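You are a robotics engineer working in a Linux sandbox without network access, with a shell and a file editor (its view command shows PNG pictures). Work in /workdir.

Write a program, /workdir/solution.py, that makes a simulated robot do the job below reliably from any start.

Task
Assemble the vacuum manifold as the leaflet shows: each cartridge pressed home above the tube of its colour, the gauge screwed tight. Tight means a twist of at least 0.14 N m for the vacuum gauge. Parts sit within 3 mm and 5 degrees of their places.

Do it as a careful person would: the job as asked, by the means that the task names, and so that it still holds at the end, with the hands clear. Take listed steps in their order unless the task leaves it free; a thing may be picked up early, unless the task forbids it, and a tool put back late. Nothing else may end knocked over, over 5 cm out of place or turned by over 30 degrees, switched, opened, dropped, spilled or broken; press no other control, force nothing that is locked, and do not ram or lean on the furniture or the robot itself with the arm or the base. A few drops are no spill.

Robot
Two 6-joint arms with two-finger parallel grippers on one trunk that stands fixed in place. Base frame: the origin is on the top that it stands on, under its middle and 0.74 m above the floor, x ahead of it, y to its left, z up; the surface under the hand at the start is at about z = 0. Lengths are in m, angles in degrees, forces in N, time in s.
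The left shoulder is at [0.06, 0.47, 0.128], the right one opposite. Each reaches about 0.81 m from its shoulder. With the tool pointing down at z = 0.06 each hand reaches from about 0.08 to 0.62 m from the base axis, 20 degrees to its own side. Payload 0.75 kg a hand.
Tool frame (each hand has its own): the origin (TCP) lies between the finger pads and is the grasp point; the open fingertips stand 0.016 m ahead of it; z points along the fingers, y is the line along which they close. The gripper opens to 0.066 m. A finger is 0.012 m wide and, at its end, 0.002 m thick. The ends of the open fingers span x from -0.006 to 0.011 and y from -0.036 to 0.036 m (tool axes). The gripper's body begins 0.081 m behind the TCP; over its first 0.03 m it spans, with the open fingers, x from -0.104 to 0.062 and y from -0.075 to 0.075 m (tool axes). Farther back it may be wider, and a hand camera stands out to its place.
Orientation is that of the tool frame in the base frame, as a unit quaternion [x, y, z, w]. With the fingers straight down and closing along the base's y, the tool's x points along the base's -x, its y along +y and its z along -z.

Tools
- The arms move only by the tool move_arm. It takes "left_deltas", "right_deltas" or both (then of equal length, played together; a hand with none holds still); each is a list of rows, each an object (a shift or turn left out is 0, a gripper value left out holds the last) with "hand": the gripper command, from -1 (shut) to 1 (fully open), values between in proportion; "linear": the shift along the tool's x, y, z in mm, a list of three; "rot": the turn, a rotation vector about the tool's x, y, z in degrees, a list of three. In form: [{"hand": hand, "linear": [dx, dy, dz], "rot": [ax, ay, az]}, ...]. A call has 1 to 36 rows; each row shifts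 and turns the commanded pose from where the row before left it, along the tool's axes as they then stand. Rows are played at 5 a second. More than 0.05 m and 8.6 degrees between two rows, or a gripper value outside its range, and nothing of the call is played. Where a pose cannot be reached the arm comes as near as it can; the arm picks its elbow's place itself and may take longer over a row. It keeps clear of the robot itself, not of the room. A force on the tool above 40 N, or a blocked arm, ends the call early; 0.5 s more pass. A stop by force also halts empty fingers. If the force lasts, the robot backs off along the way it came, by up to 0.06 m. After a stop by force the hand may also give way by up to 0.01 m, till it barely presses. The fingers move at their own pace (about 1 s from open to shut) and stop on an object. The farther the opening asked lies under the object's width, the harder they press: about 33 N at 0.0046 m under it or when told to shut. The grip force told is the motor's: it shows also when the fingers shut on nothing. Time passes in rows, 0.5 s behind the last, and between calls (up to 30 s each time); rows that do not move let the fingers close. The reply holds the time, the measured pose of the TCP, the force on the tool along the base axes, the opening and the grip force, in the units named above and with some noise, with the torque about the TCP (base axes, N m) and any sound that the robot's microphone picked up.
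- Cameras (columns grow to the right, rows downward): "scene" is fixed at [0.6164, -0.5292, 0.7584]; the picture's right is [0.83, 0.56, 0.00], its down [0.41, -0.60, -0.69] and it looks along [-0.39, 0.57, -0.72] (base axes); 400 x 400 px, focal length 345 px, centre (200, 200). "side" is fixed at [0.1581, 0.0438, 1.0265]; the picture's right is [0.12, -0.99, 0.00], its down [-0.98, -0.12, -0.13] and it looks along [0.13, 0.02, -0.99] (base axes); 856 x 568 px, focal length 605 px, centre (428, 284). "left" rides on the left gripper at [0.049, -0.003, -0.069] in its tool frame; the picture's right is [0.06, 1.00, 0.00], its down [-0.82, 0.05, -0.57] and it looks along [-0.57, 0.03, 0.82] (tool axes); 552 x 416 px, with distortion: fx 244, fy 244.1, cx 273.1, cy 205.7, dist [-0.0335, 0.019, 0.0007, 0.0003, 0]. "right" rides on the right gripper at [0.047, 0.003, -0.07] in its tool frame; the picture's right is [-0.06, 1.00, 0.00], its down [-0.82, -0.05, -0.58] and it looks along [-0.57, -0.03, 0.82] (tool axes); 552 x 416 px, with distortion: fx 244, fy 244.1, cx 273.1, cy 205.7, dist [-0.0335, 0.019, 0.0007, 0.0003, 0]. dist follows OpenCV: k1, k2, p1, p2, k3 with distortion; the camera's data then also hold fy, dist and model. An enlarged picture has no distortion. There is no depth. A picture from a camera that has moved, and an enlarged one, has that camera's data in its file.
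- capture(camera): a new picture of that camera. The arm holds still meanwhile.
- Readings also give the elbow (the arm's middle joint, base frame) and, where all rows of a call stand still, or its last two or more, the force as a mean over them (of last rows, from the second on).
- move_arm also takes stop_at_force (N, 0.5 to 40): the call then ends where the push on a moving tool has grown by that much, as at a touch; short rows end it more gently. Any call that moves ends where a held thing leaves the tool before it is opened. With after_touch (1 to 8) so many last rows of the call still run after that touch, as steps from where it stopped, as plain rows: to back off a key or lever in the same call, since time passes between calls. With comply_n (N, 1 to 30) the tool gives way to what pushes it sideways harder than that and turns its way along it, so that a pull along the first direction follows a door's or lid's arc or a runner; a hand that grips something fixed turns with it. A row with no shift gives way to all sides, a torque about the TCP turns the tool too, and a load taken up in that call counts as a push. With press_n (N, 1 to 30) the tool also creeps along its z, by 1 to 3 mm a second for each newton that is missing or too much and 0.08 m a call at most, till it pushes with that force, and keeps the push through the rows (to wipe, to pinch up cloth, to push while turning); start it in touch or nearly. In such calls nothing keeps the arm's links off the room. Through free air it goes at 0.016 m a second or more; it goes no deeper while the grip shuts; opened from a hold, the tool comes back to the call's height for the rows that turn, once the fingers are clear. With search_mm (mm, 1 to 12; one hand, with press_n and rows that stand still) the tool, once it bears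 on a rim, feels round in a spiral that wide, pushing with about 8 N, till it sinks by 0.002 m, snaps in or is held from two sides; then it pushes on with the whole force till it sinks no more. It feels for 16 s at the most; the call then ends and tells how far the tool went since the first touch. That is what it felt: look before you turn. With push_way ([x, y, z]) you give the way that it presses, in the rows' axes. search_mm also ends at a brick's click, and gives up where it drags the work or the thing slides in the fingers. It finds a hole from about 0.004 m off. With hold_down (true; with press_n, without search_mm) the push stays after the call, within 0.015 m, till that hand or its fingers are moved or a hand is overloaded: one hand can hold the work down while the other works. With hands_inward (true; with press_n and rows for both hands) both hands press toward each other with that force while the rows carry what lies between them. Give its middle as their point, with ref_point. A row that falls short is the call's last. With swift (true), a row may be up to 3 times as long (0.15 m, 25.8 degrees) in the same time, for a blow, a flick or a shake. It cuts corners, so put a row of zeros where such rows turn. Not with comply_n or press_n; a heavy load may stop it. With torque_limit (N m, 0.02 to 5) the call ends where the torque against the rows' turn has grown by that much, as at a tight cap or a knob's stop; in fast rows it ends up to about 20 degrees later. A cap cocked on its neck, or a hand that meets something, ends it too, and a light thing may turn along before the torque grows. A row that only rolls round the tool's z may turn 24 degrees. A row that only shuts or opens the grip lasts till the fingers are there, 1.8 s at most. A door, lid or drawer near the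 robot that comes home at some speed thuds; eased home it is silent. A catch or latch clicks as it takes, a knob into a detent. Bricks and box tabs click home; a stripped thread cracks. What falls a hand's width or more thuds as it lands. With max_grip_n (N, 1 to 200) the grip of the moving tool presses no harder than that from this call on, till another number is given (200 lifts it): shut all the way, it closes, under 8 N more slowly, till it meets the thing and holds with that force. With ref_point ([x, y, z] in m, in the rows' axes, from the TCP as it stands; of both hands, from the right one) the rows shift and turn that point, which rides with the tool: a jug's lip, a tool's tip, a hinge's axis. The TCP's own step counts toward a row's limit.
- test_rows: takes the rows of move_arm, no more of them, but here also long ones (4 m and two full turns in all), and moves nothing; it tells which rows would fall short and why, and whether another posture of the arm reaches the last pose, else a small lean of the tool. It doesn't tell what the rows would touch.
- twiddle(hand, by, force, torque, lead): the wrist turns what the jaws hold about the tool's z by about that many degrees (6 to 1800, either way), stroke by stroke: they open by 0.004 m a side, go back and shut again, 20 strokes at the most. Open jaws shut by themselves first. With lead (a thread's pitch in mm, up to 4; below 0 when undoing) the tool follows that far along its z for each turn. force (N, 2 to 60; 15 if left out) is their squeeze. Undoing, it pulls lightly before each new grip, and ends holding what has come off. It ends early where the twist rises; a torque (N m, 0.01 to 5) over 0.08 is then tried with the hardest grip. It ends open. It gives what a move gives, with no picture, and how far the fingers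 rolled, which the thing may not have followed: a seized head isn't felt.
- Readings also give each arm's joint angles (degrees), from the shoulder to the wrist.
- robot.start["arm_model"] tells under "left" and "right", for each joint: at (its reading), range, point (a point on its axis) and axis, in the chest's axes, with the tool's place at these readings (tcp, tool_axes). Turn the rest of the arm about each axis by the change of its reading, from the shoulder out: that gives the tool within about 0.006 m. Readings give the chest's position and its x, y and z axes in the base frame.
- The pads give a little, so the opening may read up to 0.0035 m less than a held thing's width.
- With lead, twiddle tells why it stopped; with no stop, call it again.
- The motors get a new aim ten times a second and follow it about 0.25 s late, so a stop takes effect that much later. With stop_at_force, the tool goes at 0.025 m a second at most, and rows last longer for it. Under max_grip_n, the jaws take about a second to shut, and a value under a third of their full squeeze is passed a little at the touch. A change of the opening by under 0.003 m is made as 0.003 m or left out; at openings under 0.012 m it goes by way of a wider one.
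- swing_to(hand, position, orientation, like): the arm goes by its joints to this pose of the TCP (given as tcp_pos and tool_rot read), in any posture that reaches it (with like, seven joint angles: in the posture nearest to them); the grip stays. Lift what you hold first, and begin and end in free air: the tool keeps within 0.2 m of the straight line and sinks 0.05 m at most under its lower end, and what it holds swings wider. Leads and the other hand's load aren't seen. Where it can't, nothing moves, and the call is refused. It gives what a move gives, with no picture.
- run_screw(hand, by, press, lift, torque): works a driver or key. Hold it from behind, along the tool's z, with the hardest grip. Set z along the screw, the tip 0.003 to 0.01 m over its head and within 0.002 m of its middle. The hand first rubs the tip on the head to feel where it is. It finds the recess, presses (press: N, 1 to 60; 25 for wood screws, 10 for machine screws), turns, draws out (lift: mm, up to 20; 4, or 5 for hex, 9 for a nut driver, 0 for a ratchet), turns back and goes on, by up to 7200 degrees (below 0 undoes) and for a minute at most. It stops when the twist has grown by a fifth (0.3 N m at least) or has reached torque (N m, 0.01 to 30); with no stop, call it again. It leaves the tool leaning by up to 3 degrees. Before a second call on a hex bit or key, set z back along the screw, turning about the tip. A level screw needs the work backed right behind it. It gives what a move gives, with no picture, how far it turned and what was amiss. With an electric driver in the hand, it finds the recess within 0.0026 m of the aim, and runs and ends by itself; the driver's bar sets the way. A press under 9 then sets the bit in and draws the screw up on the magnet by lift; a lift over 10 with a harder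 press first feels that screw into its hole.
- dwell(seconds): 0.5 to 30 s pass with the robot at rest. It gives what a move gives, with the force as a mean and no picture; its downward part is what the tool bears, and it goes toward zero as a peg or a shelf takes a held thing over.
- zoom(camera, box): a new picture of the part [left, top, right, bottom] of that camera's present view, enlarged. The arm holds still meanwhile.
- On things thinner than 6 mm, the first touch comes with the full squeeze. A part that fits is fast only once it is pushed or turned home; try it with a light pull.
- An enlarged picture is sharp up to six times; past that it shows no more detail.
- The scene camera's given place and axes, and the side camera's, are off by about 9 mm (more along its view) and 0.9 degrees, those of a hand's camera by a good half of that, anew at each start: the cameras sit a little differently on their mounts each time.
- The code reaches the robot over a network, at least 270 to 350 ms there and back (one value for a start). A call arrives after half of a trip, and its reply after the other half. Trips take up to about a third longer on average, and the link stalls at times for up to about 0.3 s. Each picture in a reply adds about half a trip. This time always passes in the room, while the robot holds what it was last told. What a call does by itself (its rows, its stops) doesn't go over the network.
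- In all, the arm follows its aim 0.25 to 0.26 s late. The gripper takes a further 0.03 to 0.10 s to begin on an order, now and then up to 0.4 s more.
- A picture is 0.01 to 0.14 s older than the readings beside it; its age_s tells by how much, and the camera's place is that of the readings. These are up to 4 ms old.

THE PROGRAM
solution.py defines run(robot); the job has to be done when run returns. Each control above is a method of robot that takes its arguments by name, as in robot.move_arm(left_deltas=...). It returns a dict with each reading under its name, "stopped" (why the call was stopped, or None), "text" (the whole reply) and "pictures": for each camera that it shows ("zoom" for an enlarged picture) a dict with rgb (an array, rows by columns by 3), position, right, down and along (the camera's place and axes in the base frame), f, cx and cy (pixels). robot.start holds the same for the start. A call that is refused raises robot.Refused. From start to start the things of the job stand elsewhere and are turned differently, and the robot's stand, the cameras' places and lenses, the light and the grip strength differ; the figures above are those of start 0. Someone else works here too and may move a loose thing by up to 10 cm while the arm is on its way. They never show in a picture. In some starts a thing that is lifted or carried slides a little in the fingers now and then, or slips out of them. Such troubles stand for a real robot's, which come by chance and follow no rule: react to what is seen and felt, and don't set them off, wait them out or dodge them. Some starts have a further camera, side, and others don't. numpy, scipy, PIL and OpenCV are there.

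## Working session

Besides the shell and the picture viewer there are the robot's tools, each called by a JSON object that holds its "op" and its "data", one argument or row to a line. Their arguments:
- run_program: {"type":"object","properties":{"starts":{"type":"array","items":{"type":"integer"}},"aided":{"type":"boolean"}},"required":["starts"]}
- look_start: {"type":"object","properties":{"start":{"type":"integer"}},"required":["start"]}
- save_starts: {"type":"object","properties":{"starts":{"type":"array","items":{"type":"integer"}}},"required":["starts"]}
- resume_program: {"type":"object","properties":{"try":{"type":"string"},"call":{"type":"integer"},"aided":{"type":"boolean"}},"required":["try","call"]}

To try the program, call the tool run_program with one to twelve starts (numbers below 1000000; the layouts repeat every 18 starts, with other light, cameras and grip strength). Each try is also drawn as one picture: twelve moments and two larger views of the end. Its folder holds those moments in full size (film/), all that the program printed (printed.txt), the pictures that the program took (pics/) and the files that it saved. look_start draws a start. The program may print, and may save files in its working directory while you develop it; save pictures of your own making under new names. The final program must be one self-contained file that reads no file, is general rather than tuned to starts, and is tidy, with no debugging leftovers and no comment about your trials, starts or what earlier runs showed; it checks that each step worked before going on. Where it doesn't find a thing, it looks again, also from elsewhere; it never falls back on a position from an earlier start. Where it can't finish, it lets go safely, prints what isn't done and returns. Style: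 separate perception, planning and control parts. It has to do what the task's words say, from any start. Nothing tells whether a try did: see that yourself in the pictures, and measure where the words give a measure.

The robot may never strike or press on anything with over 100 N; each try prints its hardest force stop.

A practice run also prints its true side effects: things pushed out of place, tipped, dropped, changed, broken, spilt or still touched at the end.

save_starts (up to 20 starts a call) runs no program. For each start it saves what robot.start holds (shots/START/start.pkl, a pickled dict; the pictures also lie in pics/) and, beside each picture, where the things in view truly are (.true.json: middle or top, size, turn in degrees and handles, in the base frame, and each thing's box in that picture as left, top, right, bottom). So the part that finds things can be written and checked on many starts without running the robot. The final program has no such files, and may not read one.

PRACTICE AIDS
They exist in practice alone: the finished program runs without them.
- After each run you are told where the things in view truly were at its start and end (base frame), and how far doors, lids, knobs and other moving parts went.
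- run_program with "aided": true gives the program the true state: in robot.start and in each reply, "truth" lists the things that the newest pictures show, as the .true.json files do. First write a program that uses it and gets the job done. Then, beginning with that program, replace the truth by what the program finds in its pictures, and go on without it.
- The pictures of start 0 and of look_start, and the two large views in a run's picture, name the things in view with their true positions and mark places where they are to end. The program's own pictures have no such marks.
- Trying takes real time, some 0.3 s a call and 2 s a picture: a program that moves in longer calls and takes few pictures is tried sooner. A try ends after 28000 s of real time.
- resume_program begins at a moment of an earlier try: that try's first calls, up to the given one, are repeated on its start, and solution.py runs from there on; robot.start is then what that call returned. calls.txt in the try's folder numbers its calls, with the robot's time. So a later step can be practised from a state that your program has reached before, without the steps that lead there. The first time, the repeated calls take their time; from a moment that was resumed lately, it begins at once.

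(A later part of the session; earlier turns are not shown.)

```bash
cd /workdir && ls -la . src dev runs && cat src/a_geometry.py
```

```text
.:
total 96
drwxr-xr-x  8 agent agent  4096 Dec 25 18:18 .
drwxr-xr-x 22 root  root   4096 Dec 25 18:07 ..
drwxr-xr-x  2 agent agent  4096 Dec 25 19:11 dev
drwxr-xr-x  2 agent agent  4096 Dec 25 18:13 pics
drwxr-xr-x  8 agent agent  4096 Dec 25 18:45 runs
drwxr-xr-x 20 agent agent  4096 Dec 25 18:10 shots
-rw-r--r--  1 agent agent 63399 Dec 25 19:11 solution.py
drwxr-xr-x  2 agent agent  4096 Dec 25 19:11 src
drwxr-xr-x  3 agent agent  4096 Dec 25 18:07 start0

dev:
total 83800
drwxr-xr-x 2 agent agent     4096 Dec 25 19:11 .
drwxr-xr-x 8 agent agent     4096 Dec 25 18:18 ..
-rw-r--r-- 1 agent agent      211 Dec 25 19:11 build.py
-rw-r--r-- 1 agent agent 36978286 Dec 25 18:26 calib0.pkl
-rw-r--r-- 1 agent agent 48691028 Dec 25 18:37 calib1.pkl
-rw-r--r-- 1 agent agent     3660 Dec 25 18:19 calib_main.py
-rw-r--r-- 1 agent agent     4560 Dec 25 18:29 calib_main2.py
-rw-r--r-- 1 agent agent     1051 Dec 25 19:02 common.py
-rw-r--r-- 1 agent agent     2497 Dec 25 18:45 exp_stiff.py
-rw-r--r-- 1 agent agent     1969 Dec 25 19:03 finger.pkl
-rw-r--r-- 1 agent agent     8261 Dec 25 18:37 fit0.py
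-rw-r--r-- 1 agent agent     1052 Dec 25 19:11 harness.py
-rw-r--r-- 1 agent agent      649 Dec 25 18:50 lay.py
-rw-r--r-- 1 agent agent      561 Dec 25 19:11 main_survey.py
-rw-r--r-- 1 agent agent      528 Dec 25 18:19 t1.py
-rw-r--r-- 1 agent agent      644 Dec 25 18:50 t10.py
-rw-r--r-- 1 agent agent      319 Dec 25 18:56 t11.py
-rw-r--r-- 1 agent agent      587 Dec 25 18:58 t12.py
-rw-r--r-- 1 agent agent      412 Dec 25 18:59 t13.py
-rw-r--r-- 1 agent agent      414 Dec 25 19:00 t14.py
-rw-r--r-- 1 agent agent     3464 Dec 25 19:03 t15.py
-rw-r--r-- 1 agent agent     1230 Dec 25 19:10 t16.py
-rw-r--r-- 1 agent agent     2626 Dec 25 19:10 t17.py
-rw-r--r-- 1 agent agent      542 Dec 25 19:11 t18.py
-rw-r--r-- 1 agent agent     1217 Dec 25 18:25 t2.py
-rw-r--r-- 1 agent agent     1879 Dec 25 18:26 t3.py
-rw-r--r-- 1 agent agent      812 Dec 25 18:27 t4.py
-rw-r--r-- 1 agent agent      236 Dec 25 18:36 t5.py
-rw-r--r-- 1 agent agent     1135 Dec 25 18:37 t6.py
-rw-r--r-- 1 agent agent     1891 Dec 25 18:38 t7.py
-rw-r--r-- 1 agent agent     1181 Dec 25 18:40 t8.py
-rw-r--r-- 1 agent agent      810 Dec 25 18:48 t9.py
-rw-r--r-- 1 agent agent     3322 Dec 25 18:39 tankviews.pkl

runs:
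total 32
drwxr-xr-x 8 agent agent 4096 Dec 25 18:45 .
drwxr-xr-x 8 agent agent 4096 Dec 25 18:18 ..
drwxr-xr-x 4 agent agent 4096 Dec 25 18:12 002_start1
drwxr-xr-x 4 agent agent 4096 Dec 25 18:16 003_start1
drwxr-xr-x 4 agent agent 4096 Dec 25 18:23 004_start0
drwxr-xr-x 4 agent agent 4096 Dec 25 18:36 005_start0
drwxr-xr-x 4 agent agent 4096 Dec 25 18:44 006_start0
drwxr-xr-x 4 agent agent 4096 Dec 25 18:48 007_start0

src:
total 88
drwxr-xr-x 2 agent agent  4096 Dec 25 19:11 .
drwxr-xr-x 8 agent agent  4096 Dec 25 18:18 ..
-rw-r--r-- 1 agent agent  5970 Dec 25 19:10 a_geometry.py
-rw-r--r-- 1 agent agent 10079 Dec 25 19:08 b_shapes.py
-rw-r--r-- 1 agent agent 13982 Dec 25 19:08 c_vision.py
-rw-r--r-- 1 agent agent  9646 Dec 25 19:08 d_world.py
-rw-r--r-- 1 agent agent  8508 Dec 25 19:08 e_eyes.py
-rw-r--r-- 1 agent agent  5746 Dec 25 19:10 f_planning.py
-rw-r--r-- 1 agent agent  4280 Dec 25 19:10 h_control.py
-rw-r--r-- 1 agent agent  3571 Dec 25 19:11 i_job.py
import functools
import itertools
import operator

import cv2
import numpy as np
from scipy.linalg import cho_factor, cho_solve
from scipy.spatial.distance import cdist
from scipy.spatial.transform import Rotation

MM = 1e-3
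DEG = np.pi / 180
EX, EY, EZ = np.eye(3)


# =============================================================================
# Geometry: rigid poses are 4 x 4 matrices, lengths are in m, angles in radians
# =============================================================================

def unit(v):
    v = np.asarray(v, float)
    return v / np.maximum(np.linalg.norm(v, axis=-1, keepdims=True), 1e-12)


def wrap(angle):
    return (angle + np.pi) % (2 * np.pi) - np.pi


def crossing(v):
    """The matrix that takes the cross product with v."""
    return np.array([[0, -v[2], v[1]], [v[2], 0, -v[0]], [-v[1], v[0], 0]])


def rotation(vector):
    return cv2.Rodrigues(np.asarray(vector, float))[0]


def rotation_vector(matrix):
    return Rotation.from_matrix(matrix).as_rotvec()


def pose(position=(0, 0, 0), axes=None):
    T = np.eye(4)
    T[:3, 3] = position
    if axes is not None:
        T[:3, :3] = axes
    return T


def turn(vector):
    return pose(axes=rotation(vector))


def flat_pose(x, y, yaw, z=0.0):
    return pose((x, y, z), rotation(EZ * yaw))


def yaw_of(T):
    return np.arctan2(T[1, 0], T[0, 0])


def inverse(T):
    return pose(-T[:3, :3].T @ T[:3, 3], T[:3, :3].T)


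def apply(T, points):
    return np.asarray(points, float) @ T[:3, :3].T + T[:3, 3]


def shifted(T, shift):
    """T moved by a vector that is given in the outer frame."""
    return pose(T[:3, 3] + shift, T[:3, :3])


def step(twist):
    """The pose of a small step: three shifts and a rotation vector."""
    return pose(twist[:3], rotation(twist[3:]))


def twist_of(T):
    return np.r_[T[:3, 3], rotation_vector(T[:3, :3])]


def between(A, B, share):
    """The pose that lies the given share of the way from A to B."""
    return A @ step(twist_of(inverse(A) @ B) * share)


def apart(A, B):
    """Distance and angle between two poses."""
    d = twist_of(inverse(A) @ B)
    return np.linalg.norm(d[:3]), np.linalg.norm(d[3:])


def angle_between(a, b):
    return np.arccos(np.clip(unit(a) @ unit(b), -1, 1))


def aligning(a, b):
    """The smallest rotation that takes direction a to direction b."""
    return rotation(unit(np.cross(a, b)) * angle_between(a, b))


def tool_down(position, yaw, lean=0.0):
    """A tool pose with the fingers down and the tool's x at this yaw. A lean lowers the camera's side."""
    return pose(position, rotation(EZ * yaw) @ np.diag([1, -1, -1]) @ rotation(-EY * lean))


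class Kinematics:
    """One arm: a waist, a shoulder and an elbow, then a wrist whose three axes meet."""

    JOINTS = [0, 1, 3, 4, 5, 6]

    def __init__(self, model, chest):
        pick = lambda key: np.array(model[key], float)[self.JOINTS]
        at, axes, points = pick("at") * DEG, unit(pick("axis")), pick("point") + chest
        self.limits = pick("range") * DEG
        self.signs = np.where([1, 0, 0, 1, 0, 1], np.sign(axes[0, 2]), 1.0)
        self.shoulder = points[1]
        upper = points[2] - points[1]
        self.upper = np.linalg.norm(upper)
        outward = np.cross(axes[1], EZ)
        self.crook = np.arctan2(upper @ outward, upper[2]) - at[1]
        self.fore = np.linalg.norm(points[4] - points[2])
        self.hand = np.linalg.norm(np.array(model["tcp"]) + chest - points[4])

    def chain(self, q):
        """The tool's pose, and each joint's axis and a point on it."""
        R, axes, frames = np.eye(3), [], []
        for axis, sign, angle in zip((EZ, EY, EY, EZ, EY, EZ), self.signs, q):
            axes.append(R @ axis * sign)
            R = R @ rotation(axis * sign * angle)
            frames.append(R)
        elbow = self.shoulder + frames[1] @ [np.sin(self.crook), 0, np.cos(self.crook)] * self.upper
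        wrist = elbow + frames[2][:, 2] * self.fore
        points = np.array([self.shoulder, self.shoulder, elbow, wrist, wrist, wrist])
        return pose(wrist + R[:, 2] * self.hand, R), np.array(axes), points

    def forward(self, q):
        return self.chain(q)[0]

    def jacobian(self, q):
        """The TCP's shift and turn (base axes) for each joint's turn."""
        T, axes, points = self.chain(q)
        return np.hstack([np.cross(axes, T[:3, 3] - points), axes]).T

    def gravity(self, q):
        """The torque that the arm's own weight puts on each joint, in N m."""
        T, axes, points = self.chain(q)
        masses = ((points[1:3].mean(0), 0.8, 2), (points[2:4].mean(0), 0.7, 3), (apply(T, (-0.01, 0, -0.12)), 0.8, 6))
        levers = axes[:, 0] * -points[:, 1] + axes[:, 1] * points[:, 0]
        return sum(-9.81 * mass * (axes[:, 0] * c[1] - axes[:, 1] * c[0] + levers) * (np.arange(6) < borne_by)
                   for c, mass, borne_by in masses)

    def solve(self, T):
        """The joint angles for this pose with the elbow up and the wrist bent forwards, or None."""
        reach = T[:3, 3] - T[:3, 2] * self.hand - self.shoulder
        span = np.linalg.norm(reach)
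        if not abs(self.upper - self.fore) + 0.02 < span < self.upper + self.fore:
            return None
        corner = lambda a, b, c: np.arccos((a * a + b * b - c * c) / (2 * a * b))
        waist = np.arctan2(reach[1], reach[0])
        upper = np.arctan2(np.hypot(*reach[:2]), reach[2]) - corner(self.upper, span, self.fore)
        fore = upper + np.pi - corner(self.upper, self.fore, span)
        W = (rotation(EZ * waist) @ rotation(EY * fore)).T @ T[:3, :3]
        wrist = np.arctan2(W[1, 2], W[0, 2]), np.arccos(min(W[2, 2], 1)), np.arctan2(W[2, 1], -W[2, 0])
        return np.array([waist, upper - self.crook, fore - upper + self.crook, *wrist]) * self.signs

    def room(self, q):
        """How far the joints are from the nearest end of their range."""
        return min((q - self.limits[:, 0]).min(), (self.limits[:, 1] - q).min())
```

```bash
cd /workdir && cat src/b_shapes.py
```

```text
# =============================================================================
# Shapes: the things of the job as boxes and round rods (sizes in mm, z up from the foot)
# =============================================================================

TABLE, WHITE, GREY, BLACK, DARK, WOOD, BRASS, RED, YELLOW, BLUE, ANY, GLASS = range(12)


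class Solids:
    """Boxes and round rods, each with a frame at its middle, half sizes and a colour."""

    def __init__(self, frames, halves, rounds, colours):
        self.frames, self.halves, self.rounds, self.colours = frames, halves, rounds, colours

    def fields(self):
        return self.frames, self.halves, self.rounds, self.colours

    def __len__(self):
        return len(self.frames)

    def __add__(self, other):
        return Solids(*(np.concatenate(pair) for pair in zip(self.fields(), other.fields())))

    def __getitem__(self, chosen):
        return Solids(*(field[chosen] for field in self.fields()))

    def placed(self, T):
        return Solids(T @ self.frames, self.halves, self.rounds, self.colours)

    def painted(self, colour):
        return Solids(self.frames, self.halves, self.rounds, np.full(len(self), colour))

    def corners(self):
        signs = np.array(list(itertools.product((-1, 1), repeat=3)))
        return np.vstack([apply(T, signs * half) for T, half in zip(self.frames, self.halves)])

    def local(self, points):
        return (points[None] - self.frames[:, None, :3, 3]) @ self.frames[:, :3, :3]

    def distances(self, points):
        """The signed distance of each point from the nearest solid."""
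        p = np.abs(self.local(points))
        p[self.rounds, :, 0] = np.hypot(p[self.rounds, :, 0], p[self.rounds, :, 1])
        p[self.rounds, :, 1] = -1
        x, y, z = (p - self.halves[:, None]).transpose(2, 0, 1)
        outside = np.sqrt(np.maximum(x, 0) ** 2 + np.maximum(y, 0) ** 2 + np.maximum(z, 0) ** 2)
        return (outside + np.minimum(np.maximum(np.maximum(x, y), z), 0)).min(0)

    def cast(self, eye, targets):
        """For rays from the eye to the targets: the share of the way to the first hit, the solid
        that is hit, and the normal there (zero on a rod's round side)."""
        o = self.local(eye[None])
        d = (targets - eye)[None] @ self.frames[:, :3, :3] + 1e-12
        middle, half = -o / d, np.abs(self.halves[:, None] / d)
        near, far = middle - half, middle + half
        r = self.rounds
        a, b = (d[r, :, :2] ** 2).sum(2), (d[r, :, :2] * o[r, :, :2]).sum(2)
        square = b * b - a * ((o[r, :, :2] ** 2).sum(2) - self.halves[r, :1] ** 2)
        root = np.where(square > 0, np.sqrt(np.abs(square)), -a)
        near[r, :, 0] = near[r, :, 1] = (-b - root) / a
        far[r, :, 0] = far[r, :, 1] = (-b + root) / a
        enter = np.maximum(np.maximum(near[..., 0], near[..., 1]), near[..., 2])
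        leave = np.minimum(np.minimum(far[..., 0], far[..., 1]), far[..., 2])
        enter[(enter >= leave) | (enter <= 0)] = np.inf
        index, rays = enter.argmin(0), np.arange(len(targets))
        axis = near[index, rays].argmax(1)
        normal = -np.sign(d[index, rays, axis])[:, None] * self.frames[index, :3, axis]
        return enter[index, rays], index, normal * ~(r[index] & (axis < 2))[:, None]

    def edges(self, eye, spacing):
        """Points along all edges and along the rods' outlines as seen from the eye, with tangents."""
        found = []
        for T, half, is_round in zip(self.frames, self.halves, self.rounds):
            if is_round:
                count = max(14, int(2 * np.pi * half[0] / spacing))
                angles = np.arange(count) * 2 * np.pi / count
                ring = np.column_stack([np.cos(angles), np.sin(angles), np.zeros(count)])
                ends = (1, -1) if half[2] > 0.1 * MM else (1,)
                pieces = [(ring * half[0] + EZ * half[2] * s, np.cross(EZ, ring)) for s in ends]
                x, y, _ = apply(inverse(T), eye)
                spread = np.arccos(min(1, half[0] / max(np.hypot(x, y), 1e-9)))
                for angle in np.arctan2(y, x) + np.array([spread, -spread]):
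                    side = half[0] * np.array([np.cos(angle), np.sin(angle), 0])
                    pieces.append(segment(side - EZ * half[2], side + EZ * half[2], spacing))
            else:
                pieces = []
                for axis, s, t in itertools.product(range(3), (1, -1), (1, -1)):
                    end = half * np.roll([1, s, t], axis)
                    pieces.append(segment(end * np.roll([-1, 1, 1], axis), end, spacing))
            found += [(apply(T, points), tangents @ T[:3, :3].T) for points, tangents in pieces]
        return np.vstack([p for p, _ in found]), np.vstack([t for _, t in found])


def segment(a, b, spacing):
    count = int(np.linalg.norm(b - a) / spacing + 0.3)
    shares = (np.arange(count)[:, None] + 0.5) / max(count, 1)
    return a + (b - a) * shares, np.tile(unit(b - a), (count, 1))


def box(x, y, z, colour, is_round=False):
    """x, y and z are (from, to), or a half size about zero."""
    ends = np.array([(-s, s) if np.isscalar(s) else s for s in (x, y, z)], float) * MM
    return Solids(pose(ends.mean(1))[None], np.diff(ends).T / 2, np.array([is_round]), np.array([colour]))


def rod(x, y, radius, z, colour):
    return box((x - radius, x + radius), (y - radius, y + radius), z, colour, True)


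def disc(x, y, radius, z, colour=ANY):
    """A round mark on a top face, such as the mouth of a hole."""
    return rod(x, y, radius, (z - 0.02, z + 0.02), colour)


def joined(parts):
    return functools.reduce(operator.add, parts)


PLACES = {RED: -68, YELLOW: -34, BLUE: 0}
STAND_SLOTS = [(-80, -30), (-30, -30), (20, -30)]
SOCKET_X = 70

TABLE_AREA = np.array([[-0.04, -0.60], [0.76, 0.60]])
TABLE_TOP = box(2000, 2000, (-30, 0), TABLE)
POLE = rod(0, 0, 55, (0, 40), DARK) + rod(0, 0, 22, (40, 1000), DARK)
TANK = joined([
    box(108.5, 42, (0, 4), BLACK),
    box(100, (25, 29), (4, 106), GLASS), box(100, (-29, -25), (4, 106), GLASS),
    box((96, 100), 29, (4, 106), GLASS), box((-100, -96), 29, (4, 106), GLASS),
    (rod(0, 0, 8, (100, 108), BRASS) + rod(0, 0, 4, (108, 129), BRASS)).placed(
        pose((0, 0, 35 * MM), rotation(EY * 90 * DEG)))])
RACK = joined([
    box(92.5, 21.4, (44, 47.5), GREY), box(92.5, 21.4, (0, 3), ANY), box((-88, 17), 20, (3, 17), ANY),
    box((88, 92), 21, (3, 44), ANY), box((-92, -88), 21, (3, 44), ANY), box((22, 52), 3, (47.5, 83), GREY),
    *(disc(x, 0, 8.6, 47.5) for x in PLACES.values())])
LID = joined([
    box(100, 29, (8, 18), WHITE), box(94, 23, (0, 8), ANY),
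    rod(SOCKET_X, 0, 9.3, (18, 32), BRASS), disc(SOCKET_X, 0, 6.1, 32),
    *(rod(x, 0, 7.3, (18, 30.5), BLACK) for x in PLACES.values())])
STAND = joined([box(110, 55, (0, 32), WOOD), *(disc(x, -y, 8.3, 32) for x, y in STAND_SLOTS)])
GAUGE = joined([rod(0, 0, 21, (19, 38), BLACK), disc(0, 0, 19.3, 38, WHITE), rod(0, 0, 5, (0, 19), BRASS)])
LEAFLET = joined([
    box(210, (0, 1), (0, 297), WHITE).placed(pose((0, -96 * MM, 0), rotation(EX * -27 * DEG))),
    box(200, (0, 1), (0, 265), ANY).placed(pose((0, 96 * MM, 0), rotation(EX * 12 * DEG)))])


def tube_shape(colour):
    return joined([rod(0, 0, 8, (0, 42), GLASS), rod(0, 0, 8, (42, 74.5), colour),
                   rod(0, 0, 8, (74.5, 75), WHITE), disc(0, 0, 6.6, 75)])


def cartridge_shape(colour):
    return joined([rod(0, 0, 1.9, (0, 8), WHITE), rod(0, 0, 6.5, (8, 10), ANY), rod(0, 0, 7.8, (10, 34), WHITE),
                   rod(0, 0, 7.8, (34, 67), colour), rod(0, 0, 7.6, (67, 69), WHITE),
                   rod(0, 0, 10.5, (69, 71), WHITE), disc(0, 0, 6.5, 71)])


# The hand in its tool frame. A finger tapers to its tip; the pad's middle lies a little off the TCP.

PAD_X, TIP_Z, FULL_GAP = 3.4 * MM, 16 * MM, 66 * MM


def finger_section(back, gap):
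    """A finger's extent in x and y, and its z, this far behind the tip."""
    return ((-1.45 * MM - 0.273 * back, 8.5 * MM + 0.218 * back),
            (gap / 2 + 0.052 * back, gap / 2 + 0.85 * MM + 0.385 * back), TIP_Z - back)


def finger_hulls(gap, margin):
    """The corners of convex bodies that hold the fingers."""
    grow = np.array([-margin, margin])
    blade = [(x, y, z + margin) for xs, ys, z in (finger_section(back, gap) for back in (0, 0.06))
             for x in xs + grow for y in ys + grow]
    root = box((-24, 32), (gap / MM / 2 + 2, gap / MM / 2 + 30), (-64, -42), DARK).corners()
    return [np.array(body) * [1, side, 1] for body in (blade, root) for side in (1, -1)]


def spheres(points, radius):
    return np.column_stack([points, np.full(len(points), radius)])


def row_of_spheres(a, b, radius, count):
    return spheres(np.linspace(a, b, count), radius)


HAND_BODY = MM * np.vstack([
    row_of_spheres((-10, -66, -90), (-10, 66, -90), 22, 7), row_of_spheres((20, -66, -90), (20, 66, -90), 22, 7),
    row_of_spheres((53, 0, -83), (30, 0, -100), 22, 2), row_of_spheres((0, 0, -125), (0, 0, -165), 48, 2),
    row_of_spheres((-88, -10, -116), (-88, 10, -116), 40, 2), row_of_spheres((-50, 0, -125), (-50, 0, -125), 30, 1)])


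@functools.lru_cache(64)
def hand_spheres(gap):
    """Spheres (x, y, z, radius) that stand for the hand: bare points on the blades, then its body."""
    blade = [(x, y, z, 0) for back in np.array([0, 5, 10, 16, 22, 28, 35, 42, 50]) * MM
             for xs, ys, z in [finger_section(back, gap)] for x in np.linspace(*xs, 3) for y in ys]
    root = row_of_spheres((-14 * MM, gap / 2 + 0.016, -0.054), (20 * MM, gap / 2 + 0.016, -0.054), 0.018, 3)
    finger = np.vstack([blade, root])
    return np.vstack([finger, finger * [1, -1, 1, 1], HAND_BODY])


def arm_spheres(joints):
    """Spheres that stand for an arm's foot and links, given a point on each joint."""
    shoulder, elbow, wrist = joints[1:4]
    return np.vstack([spheres([shoulder - 0.05 * EZ], 0.1), row_of_spheres(shoulder, elbow, 0.045, 6),
                      row_of_spheres(elbow, wrist, 0.045, 7)])


def placed_spheres(T, balls):
    return np.column_stack([apply(T, balls[:, :3]), balls[:, 3]])
```

```bash
cd /workdir && cat src/c_vision.py
```

```text
# =============================================================================
# Perception, part 1: finding a shape's pose in one picture
# =============================================================================

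# Middle and spread of each colour as (redness, blueness, log brightness) against the table's colour.
LOOKS = {
    TABLE: ((0.0, 0.0, 0.0), (0.035, 0.045, 0.50)),
    WHITE: ((0.10, 0.06, 0.55), (0.05, 0.08, 0.45)),
    GREY: ((0.11, 0.09, 0.15), (0.04, 0.06, 0.45)),
    BLACK: ((0.06, 0.05, -1.10), (0.08, 0.10, 0.60)),
    DARK: ((0.0, -0.20, -2.00), (0.50, 0.80, 1.00)),
    WOOD: ((0.24, -0.20, 0.00), (0.07, 0.16, 0.60)),
    BRASS: ((0.25, -0.40, 0.00), (0.10, 0.28, 0.75)),
    RED: ((0.62, -0.10, -0.40), (0.25, 0.30, 0.80)),
    YELLOW: ((0.21, -0.65, 0.00), (0.09, 0.28, 0.65)),
    BLUE: ((-0.22, 0.42, -0.45), (0.30, 0.25, 0.80)),
}


def colour_features(rgb, table_rgb):
    red, green, blue = np.moveaxis(rgb / table_rgb, -1, 0) + np.float32(0.04)
    return np.stack([(red - green) / (red + green), (blue - green) / (blue + green),
                     np.log((red + green + blue) / 3)], -1)


class View:
    """A picture, its lens, and how much each pixel looks like each colour."""

    def __init__(self, picture):
        self.rgb = picture["rgb"]
        self.size = np.array(self.rgb.shape[1::-1])
        self.focal = picture["f"]
        self.centre = np.array([picture["cx"], picture["cy"]]) - 0.5
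        self.distortion = np.array(picture.get("dist", np.zeros(5)), float)
        self.soft = cv2.GaussianBlur(self.rgb.astype(np.float32), (0, 0), 0.7)
        self.tones = np.sqrt(self.soft / 255)
        self.clear = np.ones(self.rgb.shape[:2], np.uint8)
        self.likeness = None

    def project(self, points):
        x, y = np.moveaxis(np.clip(points[..., :2] / np.maximum(points[..., 2:], 1e-3), -3, 3), -1, 0)
        k1, k2, p1, p2, _ = self.distortion
        r2 = x * x + y * y
        scale = 1 + r2 * (k1 + k2 * r2) + 2 * (p1 * y + p2 * x)
        return np.stack([x * scale + p2 * r2, y * scale + p1 * r2], -1) * self.focal + self.centre

    def rays(self, pixels):
        flat = cv2.undistortPoints(((pixels - self.centre) / self.focal)[None], np.eye(3), self.distortion)
        return np.column_stack([flat.reshape(-1, 2), np.ones(len(pixels))])

    def cover(self, corners):
        """Leaves out the pixels that a convex body hides."""
        corners = corners[corners[:, 2] > 0.004]
        if len(corners) > 2:
            cv2.fillConvexPoly(self.clear, cv2.convexHull(self.project(corners).round().astype(np.int32)), 0)

    def cover_spheres(self, balls):
        balls = balls[balls[:, 2] > 2 * balls[:, 3]]
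        for (_, _, depth, radius), pixel in zip(balls, self.project(balls[:, :3])):
            cv2.circle(self.clear, pixel.astype(int).tolist(), int(self.focal * radius / depth) + 1, 0, -1)

    def nearest(self, pixels):
        return tuple(np.clip(pixels[..., i] + 0.5, 0, self.size[i] - 1).astype(int) for i in (1, 0))

    def shows(self, pixels):
        inside = ((pixels > 2) & (pixels < self.size - 3)).all(-1)
        return inside & (self.clear[self.nearest(pixels)] > 0)

    def classify(self, table_rgb):
        features = colour_features(self.soft, np.float32(table_rgb))
        self.likeness = np.zeros((ANY + 1, *self.clear.shape), np.float32)
        for colour, (middle, spread) in LOOKS.items():
            distance = (((features - np.float32(middle)) / np.float32(spread)) ** 2).sum(-1)
            self.likeness[colour] = 1 / (1 + (distance / 1.5) ** 3)

    def like(self, colours, pixels):
        return self.likeness[(colours, *self.nearest(pixels))]


class Outline:
    """Points on a shape's visible edges, with the way across each edge and the colours on its two sides."""

    def __init__(self, points, across, behind, ahead):
        self.points, self.across, self.behind, self.ahead = points, across, behind, ahead

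    def __len__(self):
        return len(self.points)

    def __getitem__(self, chosen):
        return Outline(self.points[chosen], self.across[chosen], self.behind[chosen], self.ahead[chosen])


def outline_of(shape, others, eye, up, pixel_angle):
    """The outline of a shape among other solids, all in the shape's frame. Steep flat faces are
    lit too unevenly to be told by colour, so their edges count only beside a better face."""
    shape = shape[shape.colours != GLASS]
    scene = shape + others[others.colours != GLASS]
    distance = np.linalg.norm(shape.frames[0, :3, 3] - eye)
    spacing = max(5 * pixel_angle * distance, shape.halves.max() / 30, 1.5 * MM)
    points, tangents = shape.edges(eye, spacing)
    rays = points - eye
    ranges = np.linalg.norm(rays, axis=1)
    across = np.cross(rays, tangents) / ranges[:, None]
    seen = ((1 - scene.cast(eye, points)[0]) * ranges < 0.6 * MM) & (np.linalg.norm(across, axis=1) > 0.2)
    points, across, ranges = points[seen], unit(across[seen]), ranges[seen]
    colours, telling = [], np.zeros(len(points), bool)
    for side in (-1, 1):
        reach, index, normal = scene.cast(eye, points + side * across * (pixel_angle * ranges)[:, None])
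        steep = normal.any(1) & (normal @ up < 0.3) & (scene.colours[index] != BLACK)
        colours.append(np.where(steep | np.isinf(reach), ANY, scene.colours[index]))
        telling |= (index < len(shape)) & (colours[-1] != ANY)
    return Outline(points, across, *colours)[telling & (colours[0] != colours[1])]


def finger_outline(gap, eye):
    """The three edges that frame each fingertip, as the hand's own camera sees them."""
    def corner(back, i, j):
        xs, ys, z = finger_section(back * MM, gap)
        return np.array([xs[i], ys[j], z])

    pieces = [segment(corner(*a), corner(*b), spacing * MM) for a, b, spacing in (
        ((3, 1, 1), (33, 1, 1), 2.3), ((0, 1, 0), (0, 0, 0), 1.4), ((4, 0, 0), (40, 0, 0), 2.7))]
    sides = np.array([[1, 1, 1], [1, -1, 1]])
    points, tangents = (np.vstack([piece[k] * side for side in sides for piece in pieces]) for k in (0, 1))
    core = np.column_stack([0 * points[:, 0], np.sign(points[:, 1]) * (gap / 2 + 4 * MM), 0 * points[:, 0]])
    across = unit(np.cross(points - eye, tangents))
    across *= np.sign((across * (points - core)).sum(1, keepdims=True))
    return Outline(points, across, np.full(len(points), DARK), np.full(len(points), ANY))


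def in_picture(view, outline, T):
    """The outline's pixels, the way across its edges there, and how a twist of the shape moves them that way."""
    P = apply(T, outline.points)
    pixels = view.project(P)
    plane = outline.across @ T[:3, :3].T
    lean = np.linalg.norm(plane[:, :2], axis=1, keepdims=True)
    gain = view.focal / (np.maximum(P[:, 2:], 1e-3) * lean)
    return pixels, plane[:, :2] / lean, gain * np.hstack([outline.across, np.cross(outline.points, outline.across)])


def agreement(view, outline, pixels, across, width):
    """From -1 to 1 for each point: whether the colours change across it as they should."""
    behind, ahead = pixels - across * width, pixels + across * width
    change = (view.like(outline.behind, behind) - view.like(outline.behind, ahead)
              + view.like(outline.ahead, ahead) - view.like(outline.ahead, behind))
    return change / (1 + ((outline.behind != ANY) & (outline.ahead != ANY))) * view.shows(pixels)


def align_roughly(view, outline, T, covariance, rng):
    """The twist that best lays the outline on the picture's colours, by sampling ever more narrowly."""
    outline = outline[rng.permutation(len(outline))[:160]]
    _, across, moves = in_picture(view, outline, T)
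    mean, weight = np.zeros(6), np.linalg.inv(covariance)
    covariance = covariance * 2.25
    widest = max(2.0, 3 * MM * view.focal / np.linalg.norm(T[:3, 3]))
    for _ in range(6):
        blur = np.sqrt(((moves @ covariance) * moves).sum(1).mean())
        twists = np.vstack([mean, rng.multivariate_normal(mean, covariance, 400, method="cholesky")])
        moved = outline.points @ Rotation.from_rotvec(twists[:, 3:]).as_matrix().transpose(0, 2, 1)
        pixels = view.project(apply(T, moved + twists[:, None, :3]))
        score = agreement(view, outline, pixels, across, np.clip(blur, 1.5, widest)).mean(1)
        best = twists[np.argsort(0.002 * ((twists @ weight) * twists).sum(1) - score)[:25]]
        mean, covariance = best.mean(0), 0.85 * np.cov(best.T) + 0.15 * covariance
    return mean


def find_edges(view, outline, pixels, across, reach):
    """How far across from each pixel the fitting edge lies, and how sure that is (0 to 1)."""
    steps = np.arange(-int(2 * reach) - 3, int(2 * reach) + 4) / 2
    track = pixels[:, None] + steps[:, None] * across[:, None]
    tones = cv2.remap(view.tones, track.astype(np.float32), None, cv2.INTER_CUBIC, borderMode=cv2.BORDER_REPLICATE)
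    slope = np.linalg.norm(tones[:, 2:] - tones[:, :-2], axis=2)
    before, middle, after = slope[:, :-2], slope[:, 1:-1], slope[:, 2:]
    track, steps = track[:, 2:-2], steps[2:-2]
    score = np.minimum(middle / 0.03, 1) ** 2 * (middle >= before) * (middle > after) * view.shows(track)
    for colours, side in ((outline.behind, -1), (outline.ahead, 1)):
        like = [view.like(colours[:, None], track + side * width * across[:, None]) for width in (1.5, 3)]
        score *= np.where(colours[:, None] == ANY, 1, 0.15 + 0.85 * np.maximum(*like))
    rank = score * np.sqrt(middle) * np.exp(-0.7 * (steps / reach) ** 2)
    chosen = np.arange(len(pixels)), rank.argmax(1)
    a, b, c = before[chosen], middle[chosen], after[chosen]
    return steps[chosen[1]] + 0.25 * np.clip((a - c) / (a - 2 * b + c - 1e-9), -2, 2), score[chosen]


class Fit:
    """A shape's pose in the camera's frame, with what the picture alone says about it."""

    def __init__(self, T, information, pull, quality, count):
        self.T, self.information, self.pull, self.quality, self.count = T, information, pull, quality, count


def fit_shape(view, outline_from, guess, covariance, rng):
    """Fits a pose to the picture's edges, starting from a guess with this covariance.
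    outline_from(T) gives the outline at a pose. None if too little of the shape is in view."""
    def in_view(T):
        outline = outline_from(T)
        return outline[view.shows(view.project(apply(T, outline.points)))]

    outline = in_view(guess)
    if len(outline) < 16:
        return None
    T = guess @ step(align_roughly(view, outline, guess, covariance, rng))
    outline = in_view(T)
    if len(outline) < 16:
        return None
    grain = max(1.0, 0.3 * MM * view.focal / np.median(apply(T, outline.points)[:, 2]))
    prior = np.linalg.inv(covariance)
    for reach in (3.5, 2.5, 2.0, 2.0):
        pixels, across, moves = in_picture(view, outline, T)
        offsets, sureness = find_edges(view, outline, pixels, across, reach * grain)
        away, twist = twist_of(inverse(guess) @ T), np.zeros(6)
        for _ in range(3):
            misses = (offsets - moves @ twist) / grain
            weights = sureness / (1 + (misses / (0.35 * reach)) ** 2) * min(1, 40 / len(outline)) / (0.6 * grain) ** 2
            information, pull = (moves.T * weights) @ moves, (moves.T * weights) @ offsets
            twist = np.linalg.solve(information + prior, pull - prior @ away)
        T = T @ step(twist)
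    quality = np.mean(sureness * np.exp(-(misses / 1.3) ** 2))
    return Fit(T, information, pull - information @ twist, quality, len(outline))


def scan(view, camera, shape, rest, middle, radius, yaws, keep=3):
    """Likely poses of a shape that lies on the table as in `rest`, anywhere within the radius of
    the middle and turned by any of the yaws. The shape's top edges are slid over flattened maps."""
    cell, shape = 3 * MM, shape.placed(rest)
    extent = shape.halves.max()
    outline = outline_of(shape, TABLE_TOP, np.array([0.01, 0.01, 5.0]), EZ, 1e-4)
    outline = outline[np.linspace(0, len(outline) - 1, 70).astype(int)]
    width = np.clip(extent / 20, 3 * MM, 8 * MM)
    margin = int((np.linalg.norm(outline.points[:, :2], axis=1).max() + width) / cell) + 2
    low, high = np.maximum(middle - radius, TABLE_AREA[0]), np.minimum(middle + radius, TABLE_AREA[1])
    count = np.maximum((high - low) / cell, 1).astype(int)
    grid = low + cell * (np.stack(np.mgrid[:count[0] + 2 * margin, :count[1] + 2 * margin], -1) - margin)

    @functools.cache
    def pixels_at(level):
        points = np.dstack([grid, np.full(grid.shape[:2], level * 0.008)])
        pixels = view.project(apply(inverse(camera), points))
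        return view.nearest(pixels), view.shows(pixels)

    @functools.cache
    def flattened(colour, level):
        where, shown = pixels_at(level)
        return np.where(shown, view.likeness[colour][where], np.float32(0.5))

    marks = [(point + side * way * width * unit(across * [1, 1, 0]), colour, way)
             for point, across, *colours in zip(outline.points, outline.across, outline.behind, outline.ahead)
             for side, colour in zip((-1, 1), colours) if colour not in (ANY, TABLE) for way in (1, -1)]
    spots = np.array([spot for spot, _, _ in marks])
    scores = np.zeros((len(yaws), *count), np.float32)
    for score, yaw in zip(scores, yaws):
        cells = np.round(spots @ rotation(EZ * yaw).T[:, :2] / cell).astype(int) + margin
        for (i, j), (spot, colour, way) in zip(cells, marks):
            patch = flattened(colour, round(spot[2] / 0.008))[i:i + count[0], j:j + count[1]]
            (np.add if way > 0 else np.subtract)(score, patch, out=score)
    found = []
    for _ in range(keep):
        k, i, j = np.unravel_index(scores.argmax(), scores.shape)
        if scores[k, i, j] < 0.08 * len(marks):
            break
        found.append(flat_pose(*(low + cell * np.array([i, j])), yaws[k]) @ rest)
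        near = int(0.6 * extent / cell) + 3
        scores[np.abs(wrap(yaws - yaws[k])) < 40 * DEG, max(i - near, 0):i + near, max(j - near, 0):j + near] = 0
    return found
```

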